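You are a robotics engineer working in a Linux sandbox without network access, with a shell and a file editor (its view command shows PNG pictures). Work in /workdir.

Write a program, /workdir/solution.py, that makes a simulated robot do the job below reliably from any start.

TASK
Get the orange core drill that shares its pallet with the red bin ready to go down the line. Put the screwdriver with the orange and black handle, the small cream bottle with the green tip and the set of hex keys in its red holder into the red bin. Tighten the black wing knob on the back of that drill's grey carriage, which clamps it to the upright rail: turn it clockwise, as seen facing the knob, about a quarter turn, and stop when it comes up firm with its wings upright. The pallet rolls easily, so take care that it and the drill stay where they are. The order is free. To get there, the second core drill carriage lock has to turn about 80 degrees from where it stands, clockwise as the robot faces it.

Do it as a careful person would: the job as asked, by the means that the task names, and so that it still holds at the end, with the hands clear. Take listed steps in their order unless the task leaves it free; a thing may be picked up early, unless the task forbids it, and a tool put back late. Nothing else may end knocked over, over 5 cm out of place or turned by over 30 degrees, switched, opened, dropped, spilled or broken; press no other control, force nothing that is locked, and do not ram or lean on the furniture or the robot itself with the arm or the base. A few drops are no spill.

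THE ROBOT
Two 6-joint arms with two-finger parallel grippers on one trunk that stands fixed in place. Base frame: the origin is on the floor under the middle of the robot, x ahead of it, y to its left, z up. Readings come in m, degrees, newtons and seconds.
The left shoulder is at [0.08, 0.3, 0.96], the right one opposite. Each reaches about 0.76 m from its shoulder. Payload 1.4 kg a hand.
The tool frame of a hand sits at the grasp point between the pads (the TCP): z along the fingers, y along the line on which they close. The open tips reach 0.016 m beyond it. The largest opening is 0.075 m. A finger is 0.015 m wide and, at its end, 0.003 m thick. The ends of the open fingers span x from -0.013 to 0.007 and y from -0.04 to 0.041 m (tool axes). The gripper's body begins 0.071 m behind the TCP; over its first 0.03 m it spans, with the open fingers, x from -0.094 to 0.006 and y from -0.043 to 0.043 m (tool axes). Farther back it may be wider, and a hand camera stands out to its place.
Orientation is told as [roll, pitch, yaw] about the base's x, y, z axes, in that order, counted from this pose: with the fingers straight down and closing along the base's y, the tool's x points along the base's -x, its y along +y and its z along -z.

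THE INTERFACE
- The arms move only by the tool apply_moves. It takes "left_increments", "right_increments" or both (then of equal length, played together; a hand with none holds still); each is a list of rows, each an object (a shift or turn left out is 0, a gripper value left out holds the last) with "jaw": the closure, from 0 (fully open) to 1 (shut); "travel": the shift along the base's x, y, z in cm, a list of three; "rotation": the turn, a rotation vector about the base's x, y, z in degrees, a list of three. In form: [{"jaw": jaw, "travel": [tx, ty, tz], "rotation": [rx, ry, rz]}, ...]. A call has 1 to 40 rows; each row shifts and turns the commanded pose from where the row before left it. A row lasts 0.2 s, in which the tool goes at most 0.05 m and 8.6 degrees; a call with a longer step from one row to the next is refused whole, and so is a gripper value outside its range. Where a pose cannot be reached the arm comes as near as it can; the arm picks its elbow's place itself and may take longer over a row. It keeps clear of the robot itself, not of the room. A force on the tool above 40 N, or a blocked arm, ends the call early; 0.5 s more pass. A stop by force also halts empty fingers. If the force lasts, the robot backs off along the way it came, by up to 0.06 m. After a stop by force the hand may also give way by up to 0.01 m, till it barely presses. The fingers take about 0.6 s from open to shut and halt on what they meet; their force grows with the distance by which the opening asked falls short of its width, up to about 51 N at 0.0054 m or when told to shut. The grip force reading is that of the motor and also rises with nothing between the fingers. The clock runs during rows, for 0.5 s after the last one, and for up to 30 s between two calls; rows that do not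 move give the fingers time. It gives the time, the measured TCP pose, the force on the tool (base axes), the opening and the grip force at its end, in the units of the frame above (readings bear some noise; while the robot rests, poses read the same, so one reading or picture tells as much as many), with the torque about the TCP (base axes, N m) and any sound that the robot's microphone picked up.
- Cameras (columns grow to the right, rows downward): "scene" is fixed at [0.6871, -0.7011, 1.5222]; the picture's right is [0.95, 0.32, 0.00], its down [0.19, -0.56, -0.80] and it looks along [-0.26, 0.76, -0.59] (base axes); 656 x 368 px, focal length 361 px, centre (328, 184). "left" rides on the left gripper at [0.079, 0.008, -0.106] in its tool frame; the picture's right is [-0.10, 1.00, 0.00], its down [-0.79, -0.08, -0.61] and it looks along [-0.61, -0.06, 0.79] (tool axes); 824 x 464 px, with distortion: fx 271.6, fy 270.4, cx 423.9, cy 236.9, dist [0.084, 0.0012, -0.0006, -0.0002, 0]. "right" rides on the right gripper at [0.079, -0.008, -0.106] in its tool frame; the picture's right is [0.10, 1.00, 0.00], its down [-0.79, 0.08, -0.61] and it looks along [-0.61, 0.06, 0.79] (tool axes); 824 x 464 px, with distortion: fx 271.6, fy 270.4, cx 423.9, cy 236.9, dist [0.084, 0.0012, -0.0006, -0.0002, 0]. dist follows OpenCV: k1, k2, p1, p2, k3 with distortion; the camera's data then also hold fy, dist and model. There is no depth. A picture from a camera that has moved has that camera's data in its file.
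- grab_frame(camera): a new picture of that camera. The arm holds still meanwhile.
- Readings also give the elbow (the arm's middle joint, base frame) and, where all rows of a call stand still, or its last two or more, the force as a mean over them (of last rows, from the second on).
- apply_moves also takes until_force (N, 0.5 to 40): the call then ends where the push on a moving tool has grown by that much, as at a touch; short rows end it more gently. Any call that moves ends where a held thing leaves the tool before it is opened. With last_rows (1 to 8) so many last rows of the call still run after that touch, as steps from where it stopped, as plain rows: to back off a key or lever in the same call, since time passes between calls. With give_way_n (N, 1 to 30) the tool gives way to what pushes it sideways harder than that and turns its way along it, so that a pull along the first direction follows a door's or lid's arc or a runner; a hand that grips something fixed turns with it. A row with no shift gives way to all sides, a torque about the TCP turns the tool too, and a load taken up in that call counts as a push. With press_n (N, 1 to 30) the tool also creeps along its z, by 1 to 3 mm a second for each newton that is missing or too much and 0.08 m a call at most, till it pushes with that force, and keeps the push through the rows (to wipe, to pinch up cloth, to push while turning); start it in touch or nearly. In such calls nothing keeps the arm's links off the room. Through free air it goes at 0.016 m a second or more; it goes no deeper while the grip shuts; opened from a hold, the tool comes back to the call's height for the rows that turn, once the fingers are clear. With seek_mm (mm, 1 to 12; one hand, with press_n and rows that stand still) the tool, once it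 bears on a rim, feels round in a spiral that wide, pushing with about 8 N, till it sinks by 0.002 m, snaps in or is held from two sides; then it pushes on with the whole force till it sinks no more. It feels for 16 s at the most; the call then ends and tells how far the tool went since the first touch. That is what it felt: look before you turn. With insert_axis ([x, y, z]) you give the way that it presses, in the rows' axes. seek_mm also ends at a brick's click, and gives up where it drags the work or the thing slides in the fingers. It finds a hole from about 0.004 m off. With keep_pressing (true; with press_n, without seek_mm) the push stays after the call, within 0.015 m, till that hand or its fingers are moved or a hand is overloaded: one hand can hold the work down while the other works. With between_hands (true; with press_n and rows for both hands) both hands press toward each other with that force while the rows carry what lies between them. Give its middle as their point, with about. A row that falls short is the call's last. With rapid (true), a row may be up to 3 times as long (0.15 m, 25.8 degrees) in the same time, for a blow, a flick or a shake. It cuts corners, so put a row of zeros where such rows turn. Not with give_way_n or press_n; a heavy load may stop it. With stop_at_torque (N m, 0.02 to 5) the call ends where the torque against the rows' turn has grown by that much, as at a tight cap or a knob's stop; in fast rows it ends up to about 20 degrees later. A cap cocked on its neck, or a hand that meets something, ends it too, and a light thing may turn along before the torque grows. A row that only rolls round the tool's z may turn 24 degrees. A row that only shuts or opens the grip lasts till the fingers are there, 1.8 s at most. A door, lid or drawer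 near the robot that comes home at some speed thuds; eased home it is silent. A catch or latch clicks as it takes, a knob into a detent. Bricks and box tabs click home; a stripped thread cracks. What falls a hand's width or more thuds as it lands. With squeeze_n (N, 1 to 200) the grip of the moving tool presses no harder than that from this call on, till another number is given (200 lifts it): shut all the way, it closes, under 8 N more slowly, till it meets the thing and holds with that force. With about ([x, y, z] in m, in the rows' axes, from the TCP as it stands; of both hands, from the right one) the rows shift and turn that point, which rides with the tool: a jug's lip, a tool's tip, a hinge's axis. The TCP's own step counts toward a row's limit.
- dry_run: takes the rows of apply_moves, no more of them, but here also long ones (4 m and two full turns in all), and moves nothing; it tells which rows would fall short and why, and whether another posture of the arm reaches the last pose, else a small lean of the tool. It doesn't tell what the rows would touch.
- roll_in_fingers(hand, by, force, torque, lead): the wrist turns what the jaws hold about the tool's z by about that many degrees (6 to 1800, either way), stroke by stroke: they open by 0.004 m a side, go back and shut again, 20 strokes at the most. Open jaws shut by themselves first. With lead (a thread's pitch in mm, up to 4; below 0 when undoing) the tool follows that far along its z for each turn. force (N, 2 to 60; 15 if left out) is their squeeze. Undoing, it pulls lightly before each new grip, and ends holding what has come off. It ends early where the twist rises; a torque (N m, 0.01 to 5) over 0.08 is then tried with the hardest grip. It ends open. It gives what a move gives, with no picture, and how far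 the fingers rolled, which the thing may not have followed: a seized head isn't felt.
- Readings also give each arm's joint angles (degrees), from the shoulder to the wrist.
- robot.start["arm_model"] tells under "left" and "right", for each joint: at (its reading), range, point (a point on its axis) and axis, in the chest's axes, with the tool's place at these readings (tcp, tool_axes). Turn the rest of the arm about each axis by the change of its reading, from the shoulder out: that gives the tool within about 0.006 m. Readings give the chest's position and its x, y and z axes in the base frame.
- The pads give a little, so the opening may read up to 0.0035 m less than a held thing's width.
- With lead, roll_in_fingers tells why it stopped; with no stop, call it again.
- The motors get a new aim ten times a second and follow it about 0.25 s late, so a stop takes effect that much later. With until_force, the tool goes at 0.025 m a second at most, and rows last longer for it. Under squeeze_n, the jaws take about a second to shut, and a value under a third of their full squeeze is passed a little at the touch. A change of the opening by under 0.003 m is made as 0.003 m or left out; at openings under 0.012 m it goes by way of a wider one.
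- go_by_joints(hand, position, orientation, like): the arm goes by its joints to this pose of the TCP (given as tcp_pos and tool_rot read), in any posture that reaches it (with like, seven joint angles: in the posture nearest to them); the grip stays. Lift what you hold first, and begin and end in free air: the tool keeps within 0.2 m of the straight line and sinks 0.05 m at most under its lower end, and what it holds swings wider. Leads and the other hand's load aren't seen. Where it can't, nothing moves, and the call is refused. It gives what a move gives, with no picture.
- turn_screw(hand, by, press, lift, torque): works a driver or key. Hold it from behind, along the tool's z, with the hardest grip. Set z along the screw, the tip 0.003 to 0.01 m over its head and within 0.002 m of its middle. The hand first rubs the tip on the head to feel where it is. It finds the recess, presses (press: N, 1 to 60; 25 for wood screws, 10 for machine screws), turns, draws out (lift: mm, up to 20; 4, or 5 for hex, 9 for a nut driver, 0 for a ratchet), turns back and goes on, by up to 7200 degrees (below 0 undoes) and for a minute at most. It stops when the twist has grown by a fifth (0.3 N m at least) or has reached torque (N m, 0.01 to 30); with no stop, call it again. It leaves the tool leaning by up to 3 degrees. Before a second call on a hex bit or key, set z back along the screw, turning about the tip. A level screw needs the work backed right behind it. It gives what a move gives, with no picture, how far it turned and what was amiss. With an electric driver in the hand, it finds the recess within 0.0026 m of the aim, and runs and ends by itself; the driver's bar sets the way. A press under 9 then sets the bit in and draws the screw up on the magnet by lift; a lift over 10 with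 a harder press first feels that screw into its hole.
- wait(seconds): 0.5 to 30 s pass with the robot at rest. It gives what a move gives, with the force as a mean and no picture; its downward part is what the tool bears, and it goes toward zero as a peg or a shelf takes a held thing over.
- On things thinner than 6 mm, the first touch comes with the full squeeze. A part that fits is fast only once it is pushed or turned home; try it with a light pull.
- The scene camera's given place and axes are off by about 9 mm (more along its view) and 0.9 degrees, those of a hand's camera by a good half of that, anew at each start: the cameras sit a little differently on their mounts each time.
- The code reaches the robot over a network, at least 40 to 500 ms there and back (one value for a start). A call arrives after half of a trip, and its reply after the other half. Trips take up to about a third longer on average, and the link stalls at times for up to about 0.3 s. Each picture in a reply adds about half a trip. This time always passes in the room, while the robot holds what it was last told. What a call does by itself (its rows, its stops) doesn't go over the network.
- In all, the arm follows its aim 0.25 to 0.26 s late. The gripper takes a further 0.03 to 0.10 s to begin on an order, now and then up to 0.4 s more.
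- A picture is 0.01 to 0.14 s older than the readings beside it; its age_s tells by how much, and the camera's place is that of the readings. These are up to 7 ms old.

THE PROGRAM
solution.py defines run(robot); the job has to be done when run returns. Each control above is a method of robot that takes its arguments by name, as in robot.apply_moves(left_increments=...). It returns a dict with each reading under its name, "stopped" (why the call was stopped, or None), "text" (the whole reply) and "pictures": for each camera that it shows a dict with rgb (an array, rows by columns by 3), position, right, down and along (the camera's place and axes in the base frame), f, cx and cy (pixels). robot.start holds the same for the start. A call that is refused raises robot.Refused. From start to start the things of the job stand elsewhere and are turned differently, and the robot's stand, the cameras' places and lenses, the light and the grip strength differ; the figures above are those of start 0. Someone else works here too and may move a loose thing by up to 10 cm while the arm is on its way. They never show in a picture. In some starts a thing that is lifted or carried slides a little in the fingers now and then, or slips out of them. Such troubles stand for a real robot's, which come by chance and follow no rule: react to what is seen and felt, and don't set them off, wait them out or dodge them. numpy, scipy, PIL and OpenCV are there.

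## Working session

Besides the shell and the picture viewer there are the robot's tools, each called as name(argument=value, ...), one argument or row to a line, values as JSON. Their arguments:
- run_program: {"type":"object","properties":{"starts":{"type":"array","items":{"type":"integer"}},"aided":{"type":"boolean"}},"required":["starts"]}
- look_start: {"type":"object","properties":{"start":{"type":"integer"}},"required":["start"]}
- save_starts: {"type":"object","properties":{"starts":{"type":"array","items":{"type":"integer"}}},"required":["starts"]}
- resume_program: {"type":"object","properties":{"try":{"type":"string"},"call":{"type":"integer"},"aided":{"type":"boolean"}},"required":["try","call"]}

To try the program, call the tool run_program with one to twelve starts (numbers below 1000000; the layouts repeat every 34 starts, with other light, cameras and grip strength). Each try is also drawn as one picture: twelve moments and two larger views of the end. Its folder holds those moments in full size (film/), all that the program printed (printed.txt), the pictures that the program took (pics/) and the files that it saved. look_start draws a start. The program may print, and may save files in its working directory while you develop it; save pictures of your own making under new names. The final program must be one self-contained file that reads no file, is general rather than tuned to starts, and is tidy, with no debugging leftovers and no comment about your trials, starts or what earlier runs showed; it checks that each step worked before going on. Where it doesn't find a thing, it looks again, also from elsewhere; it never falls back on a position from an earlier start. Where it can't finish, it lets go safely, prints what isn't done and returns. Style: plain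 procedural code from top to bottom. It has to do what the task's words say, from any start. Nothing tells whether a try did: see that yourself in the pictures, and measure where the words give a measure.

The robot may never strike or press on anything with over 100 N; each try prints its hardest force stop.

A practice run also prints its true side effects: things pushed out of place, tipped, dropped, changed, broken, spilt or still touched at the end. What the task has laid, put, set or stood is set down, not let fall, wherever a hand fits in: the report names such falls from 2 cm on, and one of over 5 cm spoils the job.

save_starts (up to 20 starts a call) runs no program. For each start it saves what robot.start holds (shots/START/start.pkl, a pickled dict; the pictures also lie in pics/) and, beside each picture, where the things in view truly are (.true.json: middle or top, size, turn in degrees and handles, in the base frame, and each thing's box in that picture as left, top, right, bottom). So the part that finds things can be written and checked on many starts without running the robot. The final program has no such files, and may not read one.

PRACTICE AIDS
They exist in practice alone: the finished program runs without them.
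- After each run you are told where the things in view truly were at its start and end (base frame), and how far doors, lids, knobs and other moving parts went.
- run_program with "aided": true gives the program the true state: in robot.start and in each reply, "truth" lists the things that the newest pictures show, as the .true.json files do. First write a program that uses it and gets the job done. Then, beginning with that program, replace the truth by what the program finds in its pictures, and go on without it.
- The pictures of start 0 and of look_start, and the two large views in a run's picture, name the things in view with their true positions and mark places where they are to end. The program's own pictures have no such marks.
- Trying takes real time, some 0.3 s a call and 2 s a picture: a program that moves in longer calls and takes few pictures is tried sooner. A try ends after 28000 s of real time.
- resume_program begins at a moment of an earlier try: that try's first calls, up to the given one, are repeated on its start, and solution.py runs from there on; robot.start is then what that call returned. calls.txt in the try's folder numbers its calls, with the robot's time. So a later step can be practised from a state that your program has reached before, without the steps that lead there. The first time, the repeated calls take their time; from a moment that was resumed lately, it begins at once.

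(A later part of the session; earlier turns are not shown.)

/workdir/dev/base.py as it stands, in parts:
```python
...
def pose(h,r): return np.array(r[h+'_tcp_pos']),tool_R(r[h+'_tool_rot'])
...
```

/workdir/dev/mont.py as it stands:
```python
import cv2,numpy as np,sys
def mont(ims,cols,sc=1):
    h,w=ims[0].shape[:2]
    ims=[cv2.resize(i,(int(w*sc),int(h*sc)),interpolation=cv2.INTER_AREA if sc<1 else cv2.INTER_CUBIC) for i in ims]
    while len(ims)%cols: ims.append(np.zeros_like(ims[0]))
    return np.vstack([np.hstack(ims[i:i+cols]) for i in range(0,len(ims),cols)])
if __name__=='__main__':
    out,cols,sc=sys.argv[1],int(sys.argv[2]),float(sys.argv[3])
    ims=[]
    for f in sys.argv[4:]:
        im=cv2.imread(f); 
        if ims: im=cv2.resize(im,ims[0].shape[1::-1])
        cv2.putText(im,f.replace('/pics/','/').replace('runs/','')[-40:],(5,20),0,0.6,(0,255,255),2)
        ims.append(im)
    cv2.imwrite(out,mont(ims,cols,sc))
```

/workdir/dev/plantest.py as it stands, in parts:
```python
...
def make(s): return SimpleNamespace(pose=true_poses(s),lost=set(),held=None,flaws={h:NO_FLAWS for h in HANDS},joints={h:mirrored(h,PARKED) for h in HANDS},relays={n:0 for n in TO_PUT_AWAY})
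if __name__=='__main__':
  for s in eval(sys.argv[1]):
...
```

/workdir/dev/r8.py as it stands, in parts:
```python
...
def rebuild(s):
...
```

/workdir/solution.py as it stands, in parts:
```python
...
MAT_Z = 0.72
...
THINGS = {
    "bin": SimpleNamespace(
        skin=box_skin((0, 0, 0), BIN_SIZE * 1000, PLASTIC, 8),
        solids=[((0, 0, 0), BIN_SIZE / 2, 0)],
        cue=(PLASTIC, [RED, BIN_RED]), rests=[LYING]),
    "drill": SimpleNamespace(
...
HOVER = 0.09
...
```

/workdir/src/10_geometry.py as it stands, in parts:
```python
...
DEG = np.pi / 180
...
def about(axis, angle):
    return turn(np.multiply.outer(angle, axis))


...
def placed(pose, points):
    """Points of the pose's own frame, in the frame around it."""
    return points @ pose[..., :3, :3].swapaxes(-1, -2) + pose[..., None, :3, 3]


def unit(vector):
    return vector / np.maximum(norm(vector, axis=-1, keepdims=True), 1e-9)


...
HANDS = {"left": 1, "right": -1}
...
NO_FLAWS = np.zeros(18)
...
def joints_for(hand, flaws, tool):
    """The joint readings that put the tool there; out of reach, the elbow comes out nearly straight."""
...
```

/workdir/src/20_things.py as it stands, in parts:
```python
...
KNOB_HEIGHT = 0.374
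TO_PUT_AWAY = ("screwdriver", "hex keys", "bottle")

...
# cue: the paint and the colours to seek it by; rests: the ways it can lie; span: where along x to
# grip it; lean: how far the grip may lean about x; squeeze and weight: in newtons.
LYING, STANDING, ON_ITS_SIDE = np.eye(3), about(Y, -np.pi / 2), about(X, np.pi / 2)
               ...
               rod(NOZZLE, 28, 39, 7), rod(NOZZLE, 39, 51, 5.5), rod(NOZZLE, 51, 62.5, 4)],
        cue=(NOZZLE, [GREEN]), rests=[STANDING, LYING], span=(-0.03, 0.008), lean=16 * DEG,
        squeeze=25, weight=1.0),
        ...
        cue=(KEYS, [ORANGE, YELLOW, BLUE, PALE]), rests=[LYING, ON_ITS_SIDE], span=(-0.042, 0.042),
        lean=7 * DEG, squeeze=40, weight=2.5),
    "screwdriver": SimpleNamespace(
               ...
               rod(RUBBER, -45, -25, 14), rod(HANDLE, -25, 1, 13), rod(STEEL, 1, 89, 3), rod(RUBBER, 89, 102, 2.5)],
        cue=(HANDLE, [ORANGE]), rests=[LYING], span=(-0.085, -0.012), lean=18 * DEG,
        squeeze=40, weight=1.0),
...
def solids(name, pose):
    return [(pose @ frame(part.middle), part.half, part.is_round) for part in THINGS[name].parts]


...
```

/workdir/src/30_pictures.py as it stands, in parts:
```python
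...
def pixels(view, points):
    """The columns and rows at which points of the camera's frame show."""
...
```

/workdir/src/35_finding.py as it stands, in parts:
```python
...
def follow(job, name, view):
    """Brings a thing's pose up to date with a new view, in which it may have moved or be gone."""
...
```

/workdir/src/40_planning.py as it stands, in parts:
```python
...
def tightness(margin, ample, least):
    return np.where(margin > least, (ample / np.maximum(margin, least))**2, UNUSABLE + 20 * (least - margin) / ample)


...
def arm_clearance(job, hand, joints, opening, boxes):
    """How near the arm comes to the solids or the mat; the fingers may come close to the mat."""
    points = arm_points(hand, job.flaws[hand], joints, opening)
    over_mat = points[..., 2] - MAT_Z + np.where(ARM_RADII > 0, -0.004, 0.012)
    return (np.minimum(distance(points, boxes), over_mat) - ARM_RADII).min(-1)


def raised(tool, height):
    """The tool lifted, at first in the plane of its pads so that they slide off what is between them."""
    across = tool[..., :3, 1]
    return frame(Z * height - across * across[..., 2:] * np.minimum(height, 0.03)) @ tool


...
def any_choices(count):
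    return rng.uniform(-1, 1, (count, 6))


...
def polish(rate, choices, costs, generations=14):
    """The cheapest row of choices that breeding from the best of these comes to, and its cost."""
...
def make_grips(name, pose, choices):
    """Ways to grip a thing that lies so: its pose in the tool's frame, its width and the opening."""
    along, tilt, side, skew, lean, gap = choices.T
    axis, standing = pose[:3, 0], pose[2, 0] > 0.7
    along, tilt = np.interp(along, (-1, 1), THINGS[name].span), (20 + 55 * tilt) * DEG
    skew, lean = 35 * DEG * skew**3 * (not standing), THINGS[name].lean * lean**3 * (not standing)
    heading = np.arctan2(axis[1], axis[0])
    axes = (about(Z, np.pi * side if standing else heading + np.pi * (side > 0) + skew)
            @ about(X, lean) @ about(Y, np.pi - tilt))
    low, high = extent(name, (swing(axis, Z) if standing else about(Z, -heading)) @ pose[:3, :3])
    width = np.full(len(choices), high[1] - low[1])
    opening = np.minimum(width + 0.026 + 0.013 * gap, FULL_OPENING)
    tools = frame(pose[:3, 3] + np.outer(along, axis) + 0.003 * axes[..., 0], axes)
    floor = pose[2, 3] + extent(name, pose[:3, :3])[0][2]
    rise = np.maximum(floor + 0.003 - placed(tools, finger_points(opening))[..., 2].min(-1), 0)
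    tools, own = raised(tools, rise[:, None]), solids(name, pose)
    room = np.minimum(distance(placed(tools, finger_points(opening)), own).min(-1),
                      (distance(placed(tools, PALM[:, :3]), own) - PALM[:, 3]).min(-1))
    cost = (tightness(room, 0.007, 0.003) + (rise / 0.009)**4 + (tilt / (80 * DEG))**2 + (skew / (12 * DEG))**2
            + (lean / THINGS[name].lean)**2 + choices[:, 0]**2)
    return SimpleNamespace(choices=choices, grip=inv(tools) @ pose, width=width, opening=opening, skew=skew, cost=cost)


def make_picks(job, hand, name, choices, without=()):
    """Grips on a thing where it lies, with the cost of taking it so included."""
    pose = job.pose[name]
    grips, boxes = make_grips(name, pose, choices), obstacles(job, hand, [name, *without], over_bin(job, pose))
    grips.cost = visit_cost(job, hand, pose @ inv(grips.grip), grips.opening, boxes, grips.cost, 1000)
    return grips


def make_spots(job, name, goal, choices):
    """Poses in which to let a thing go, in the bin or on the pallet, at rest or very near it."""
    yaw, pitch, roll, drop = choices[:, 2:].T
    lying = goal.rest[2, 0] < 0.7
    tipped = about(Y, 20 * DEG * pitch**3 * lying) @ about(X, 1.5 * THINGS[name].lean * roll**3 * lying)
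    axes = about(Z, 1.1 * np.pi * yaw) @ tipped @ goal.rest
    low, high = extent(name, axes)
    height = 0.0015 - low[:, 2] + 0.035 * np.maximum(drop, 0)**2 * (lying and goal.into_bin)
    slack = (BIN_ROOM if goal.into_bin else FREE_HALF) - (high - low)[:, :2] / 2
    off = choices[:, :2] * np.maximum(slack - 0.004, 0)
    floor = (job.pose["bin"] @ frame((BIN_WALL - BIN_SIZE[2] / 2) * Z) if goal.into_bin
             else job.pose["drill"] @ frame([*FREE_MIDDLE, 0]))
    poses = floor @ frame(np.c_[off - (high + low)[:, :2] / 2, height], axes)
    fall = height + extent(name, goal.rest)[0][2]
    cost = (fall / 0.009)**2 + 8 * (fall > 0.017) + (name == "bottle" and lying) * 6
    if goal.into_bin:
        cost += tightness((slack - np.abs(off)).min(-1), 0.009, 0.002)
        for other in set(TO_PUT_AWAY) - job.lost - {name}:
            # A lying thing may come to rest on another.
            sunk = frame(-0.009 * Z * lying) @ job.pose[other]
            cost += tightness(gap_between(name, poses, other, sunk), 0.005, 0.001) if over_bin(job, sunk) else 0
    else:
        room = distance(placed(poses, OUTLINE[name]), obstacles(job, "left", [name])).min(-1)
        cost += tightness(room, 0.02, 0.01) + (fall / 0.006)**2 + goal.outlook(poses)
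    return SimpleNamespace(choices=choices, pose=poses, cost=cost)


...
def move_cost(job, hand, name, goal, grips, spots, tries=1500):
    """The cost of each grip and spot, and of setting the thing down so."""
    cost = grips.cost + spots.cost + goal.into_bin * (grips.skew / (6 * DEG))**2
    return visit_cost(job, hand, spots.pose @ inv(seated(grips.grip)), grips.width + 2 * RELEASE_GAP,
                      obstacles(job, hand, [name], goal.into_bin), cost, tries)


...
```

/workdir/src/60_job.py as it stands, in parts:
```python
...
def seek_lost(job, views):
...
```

View /workdir/out/m.png

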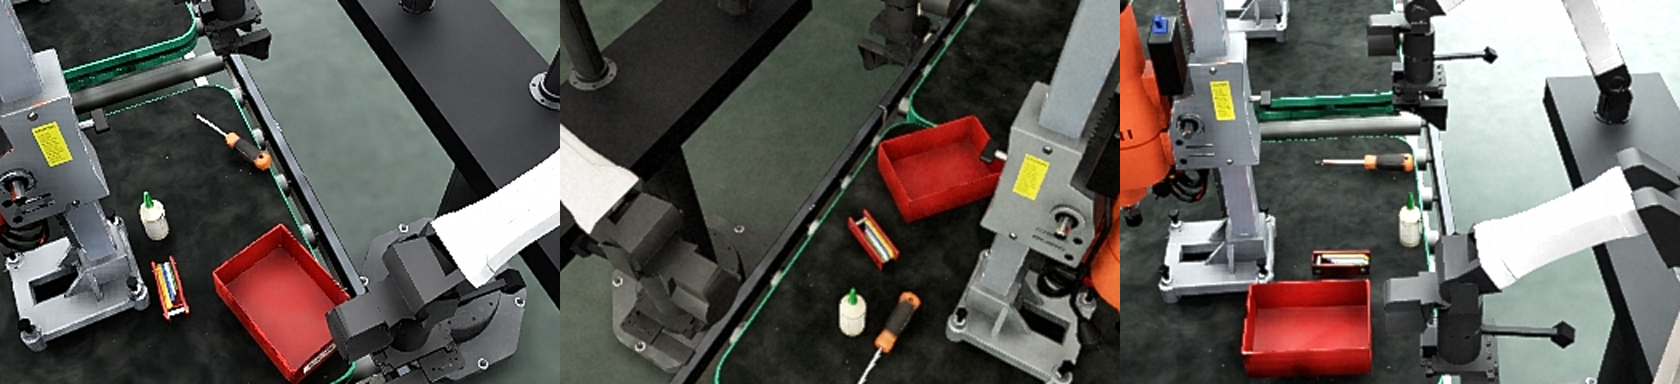

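```bash
cd /workdir; cat > dev/t.py <<'E'
exec(open('/workdir/dev/plantest.py').read().split("if __name__")[0])
def report(job,name,wo):
  for hand in HANDS:
    g=make_picks(job,hand,name,any_choices(8000),wo)
    c,cost=polish(lambda rows: make_picks(job,hand,name,rows,wo).cost,g.choices,g.cost,40)
    g=make_grips(name,job.pose[name],c); T=job.pose[name]@inv(g.grip[0]); j=joints_for(hand,NO_FLAWS,T); jh=joints_for(hand,NO_FLAWS,raised(T,HOVER))
    cl={o:round(float(arm_clearance(job,hand,j,g.opening[0],solids(o,job.pose[o])))*1000,1) for o in job.pose if o!=name}
    print(hand,f'cost {cost:.1f} own {g.cost[0]:.1f} along {c[0,0]:.2f} tilt {20+55*c[0,1]:.0f} skew {g.skew[0]/DEG:.0f} lean {THINGS[name].lean*c[0,4]**3/DEG:.0f} open {g.opening[0]*1000:.0f} z {T[2,3]-MAT_Z:.3f}',j/DEG,jh[2]/DEG,cl)
for lean in (7,15,25,35):
    THINGS['hex keys'].lean=lean*DEG; report(make(9),'hex keys',['bottle','screwdriver'])
for lean in (18,30):
    THINGS['screwdriver'].lean=lean*DEG; report(make(10),'screwdriver',['bottle'])
E
OMP_NUM_THREADS=1 python dev/t.py
```

```text
left cost 120.6 own 13.4 along 1.00 tilt 52 skew 33 lean 7 open 75 z 0.022 [-14.54  83.45  33.65  18.41  30.19  36.02] 33.308826312868526 {'bin': 0.0, 'bottle': 0.0, 'screwdriver': 0.0, 'drill': 0.0}
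right cost 109.6 own 0.5 along -0.04 tilt -32 skew 0 lean -0 open 75 z 0.021 [ 18.48  90.4   18.2   58.76 -29.13 114.74] 18.200007386634123 {'bin': 19.6, 'bottle': 7.6, 'screwdriver': 19.6, 'drill': 19.6}
left cost 23.4 own 12.7 along 1.00 tilt 52 skew 20 lean 15 open 65 z 0.025 [-13.74  84.47  31.12  22.74  36.58  52.68] 35.793532875818975 {'bin': 2.9, 'bottle': 2.9, 'screwdriver': 2.9, 'drill': 2.9}
right cost 109.6 own 0.5 along -0.04 tilt -31 skew -0 lean -0 open 75 z 0.021 [ 18.53  90.35  18.2   58.86 -28.92 114.79] 18.200007386634123 {'bin': 19.5, 'bottle': 7.9, 'screwdriver': 19.5, 'drill': 19.5}
left cost 17.4 own 12.4 along 1.00 tilt 51 skew 20 lean 16 open 59 z 0.025 [-14.07  83.72  32.45  22.22  35.24  53.17] 37.03228635476444 {'bin': 5.1, 'bottle': 5.1, 'screwdriver': 5.1, 'drill': 5.1}
right cost 18.4 own 14.8 along -1.00 tilt 50 skew -21 lean -18 open 60 z 0.026 [ 21.66  83.99  33.17  14.73 -23.51 -42.06] 37.813744148543755 {'bin': 7.0, 'bottle': -6.6, 'screwdriver': 7.0, 'drill': 7.0}
left cost 23.2 own 19.2 along -0.98 tilt 51 skew 21 lean 23 open 56 z 0.026 [-23.38  84.69  33.35  11.93  24.29  47.78] 41.307375631822914 {'bin': 6.1, 'bottle': 6.1, 'screwdriver': 6.1, 'drill': 6.1}
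right cost 18.1 own 14.6 along -1.00 tilt 50 skew -20 lean -18 open 59 z 0.026 [ 21.55  83.95  33.31  14.76 -24.21 -43.32] 38.311742858348865 {'bin': 7.1, 'bottle': -6.6, 'screwdriver': 7.1, 'drill': 7.1}
left cost 110.0 own 0.5 along 0.13 tilt -23 skew 2 lean -3 open 71 z 0.022 [ -26.99   88.76   18.2    59.72   19.18 -118.43] 18.200007386634123 {'bin': 15.9, 'bottle': 15.9, 'hex keys': 10.9, 'drill': 15.9}
right cost 4.2 own 2.7 along 0.32 tilt -35 skew -9 lean 10 open 59 z 0.026 [  7.28  81.79  39.09  37.26 -29.78 111.13] 42.65055577769873 {'bin': 13.9, 'bottle': -12.8, 'hex keys': 13.9, 'drill': 13.9}
left cost 12.6 own 10.0 along -0.96 tilt 49 skew 11 lean 26 open 45 z 0.024 [-28.31  83.68  35.85  11.18  24.83  53.02] 44.67125520934544 {'bin': 8.0, 'bottle': 8.0, 'hex keys': 8.0, 'drill': 8.0}
right cost 3.9 own 2.6 along 0.27 tilt -35 skew -9 lean 11 open 57 z 0.026 [  7.48  81.4   40.01  36.21 -29.64 110.79] 43.83388114658832 {'bin': 13.8, 'bottle': -14.6, 'hex keys': 13.8, 'drill': 13.8}
```

```bash
cd /workdir; cat > dev/sub.py <<'E'
def sub(f,a,b,n=1):
    import glob
    f=glob.glob(f'/workdir/src/{f}*')[0] if f[0].isdigit() else '/workdir/'+f
    s=open(f).read(); assert s.count(a)>=1,(f,a); open(f,'w').write(s.replace(a,b) if n==0 else s.replace(a,b,n))
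E
python - <<'E'
import sys; sys.path.insert(0,'dev')
from sub import sub
sub('40','(20 + 55 * tilt) * DEG','(10 + 62 * tilt) * DEG')
sub('40','skew, lean = 35 * DEG * skew**3 * (not standing), THINGS[name].lean * lean**3 * (not standing)','skew, lean = 30 * DEG * np.array([skew, lean])**3 * (not standing)')
sub('40','about(X, 1.5 * THINGS[name].lean * roll**3 * lying)','about(X, 25 * DEG * roll**3 * lying)')
sub('40','''    return SimpleNamespace(choices=choices, grip=inv(tools) @ pose, width=width, opening=opening, skew=skew, cost=cost)''',
'''    return SimpleNamespace(choices=choices, grip=inv(tools) @ pose, width=width, opening=opening, awry=awry, cost=cost)''')
sub('40','''    cost = (tightness(room, 0.007, 0.003) + (rise / 0.009)**4 + (tilt / (80 * DEG))**2 + (skew / (12 * DEG))**2
            + (lean / THINGS[name].lean)**2 + choices[:, 0]**2)''','''    awry = (skew / (12 * DEG))**2 + (lean / THINGS[name].lean)**2
    cost = tightness(room, 0.007, 0.003) + awry + (rise / 0.009)**4 + (tilt / (80 * DEG))**2 + choices[:, 0]**2''')
sub('40','''goal.into_bin * (grips.skew / (6 * DEG))**2''','''3 * goal.into_bin * grips.awry''')
sub('20','lean=7 * DEG','lean=9 * DEG'); sub('20','lean=18 * DEG','lean=25 * DEG'); sub('20','lean=16 * DEG','lean=25 * DEG')
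sub('20','lean: how far the grip may lean about x','lean: how far a grip may well lean about x')
sub('dev/t.py',"skew {g.skew[0]/DEG:.0f} lean {THINGS[name].lean*c[0,4]**3/DEG:.0f}","skew {30*c[0,3]**3:.0f} lean {30*c[0,4]**3:.0f}")
sub('dev/t.py',"20+55*c","10+62*c")
E
export OMP_NUM_THREADS=1; (python dev/plantest.py '[9,9,9,10,10,10]' > out/p1.txt 2>&1 &  python dev/plantest.py '[17,17,17,21,21,30,30,2,7]' > out/p2.txt 2>&1; wait); cat out/p1.txt out/p2.txt
```

```text
9 8s scrL>BIN c5 t43 drop11 | hexR>mat c32 t51 | hexL>BIN c5 t43 drop11 | botR>BIN c3 t52
9 7s scrL>BIN c5 t42 drop9 | hexL>mat c27 t50 | hexR>BIN c6 t41 drop12 | botR>BIN c2 t56
9 6s scrL>BIN c5 t44 drop9 | hexL>mat c27 t50 | hexL>BIN c5 t44 drop12 | botR>BIN c2 t53
10 7s botR>mat c2 t51 | scrR>mat c10 t-36 | scrL>BIN c4 t37 | hexL>BIN c6 t32 drop15 | botL>BIN c1 t52
10 8s botR>mat c3 t50 | scrR>mat c14 t-16 | scrL>BIN c5 t44 drop10 | hexL>BIN c6 t40 drop14 | botL>BIN c1 t52
10 7s botR>mat c3 t50 | scrR>mat c12 t-7 | scrL>BIN c5 t45 drop9 | hexL>BIN c6 t35 drop13 | botL>BIN c1 t52
17 7s scrR>mat c9 t5 | scrL>BIN c4 t32 | hexL>BIN c9 t45 drop17 | botL>BIN c3 t45
17 8s scrR>mat c9 t11 | scrL>BIN c4 t35 | hexL>BIN c10 t44 drop16 | botL>BIN c3 t57
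17 5s scrR>mat c9 t19 | scrL>BIN c6 t33 | hexL>BIN c9 t46 drop14 | botL>BIN c2 t49
21 6s scrL>BIN c6 t42 drop12 | hexL>BIN c13 t48 drop10 | botR>BIN c2 t47
21 7s scrL>BIN c5 t43 drop8 | hexL>BIN c14 t49 drop15 | botL>BIN c2 t54
30 6s scrR>BIN c3 t8 | hexR>mat c13 t21 | hexR>BIN c6 t43 drop12 | botR>BIN c2 t47
30 7s scrR>BIN c3 t10 | botL>mat c2 t52 | hexL>BIN c13 t47 drop17 | botL>BIN c2 t53
2 3s scrR>BIN c8 t37 | hexL>BIN c8 t46 drop12 | botL>BIN c2 t39
7 5s scrR>mat c6 t37 | scrL>BIN c4 t44 | hexL>BIN c6 t46 drop12 | botR>BIN c2 t50
```

```bash
cd /workdir; python dev/mont.py out/m.png 2 0.9 out/r8_2_33.jpg out/r8_2_34.jpg out/r8_0_18.jpg out/r8_0_45.jpg out/r8_0_30.jpg out/r8_2_46.jpg
```

```text
(no output)
```

View /workdir/out/m.png

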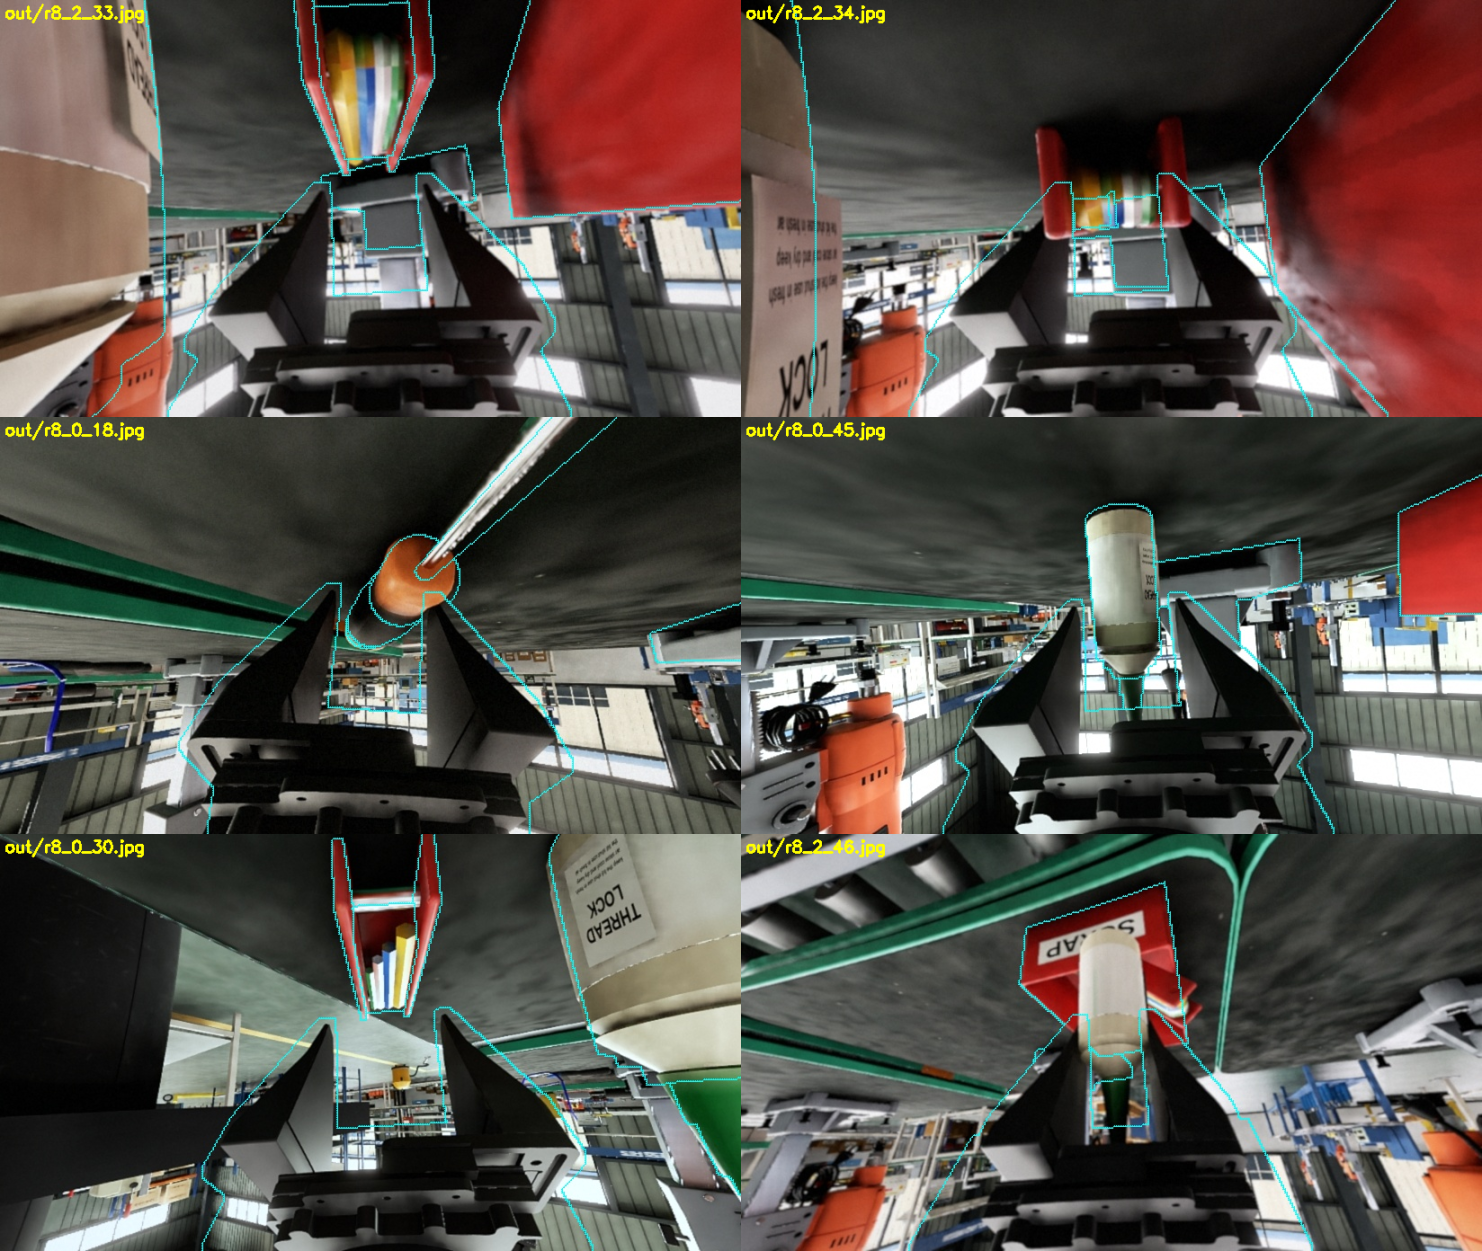

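```bash
cd /workdir; cat > dev/t.py <<'E'
__name__='x'
exec(open('/workdir/dev/r8.py').read())
ims=[]
for s,ids in ((0,(24,26,27,29,31,32,33,34)),(2,(24,25,30,32))):
    job,rgbs,info=rebuild(s); seek_lost(job,job.views[:16]); P=dict(job.pose)
    for i in ids:
        v=job.views[i]; job.pose=dict(P); job.lost={'screwdriver'}; follow(job,'hex keys',v); p=job.pose['hex keys']
        # virtual pinhole aimed at the keys, z up
        eye=v.camera[:3,3]; d=p[:3,3]-eye; f=norm(d)*3300; zc=unit(d); xc=unit(np.cross(zc,Z)); yc=np.cross(zc,xc)
        u,w=np.meshgrid(np.arange(-220,220),np.arange(-170,170)); ways=(zc*f+u[...,None]*xc+w[...,None]*yc)
        c,r=np.float32(pixels(v,ways@v.camera[:3,:3])); im=cv2.remap(rgbs[i][...,::-1],c,r,cv2.INTER_CUBIC)
        im=np.uint8(255*(im/255.)**.7)
        def pr(q):
            q=placed(p,np.array([q])/1000)[0]-eye; return (int(220+f*(q@xc)/(q@zc)),int(170+f*(q@yc)/(q@zc)))
        for x in (-50,-25,0,25,50):
            for z,col in ((0,(255,255,0)),(14,(255,0,255))):
                for y in (-14,0,14): cv2.circle(im,pr((x,y,z)),2,col if x>-50 else (0,255,0),-1)
        ims.append(im)
cv2.imwrite('out/m.png',mont(ims,4))
E
OMP_NUM_THREADS=1 python dev/t.py
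```

```text
(no output)
```

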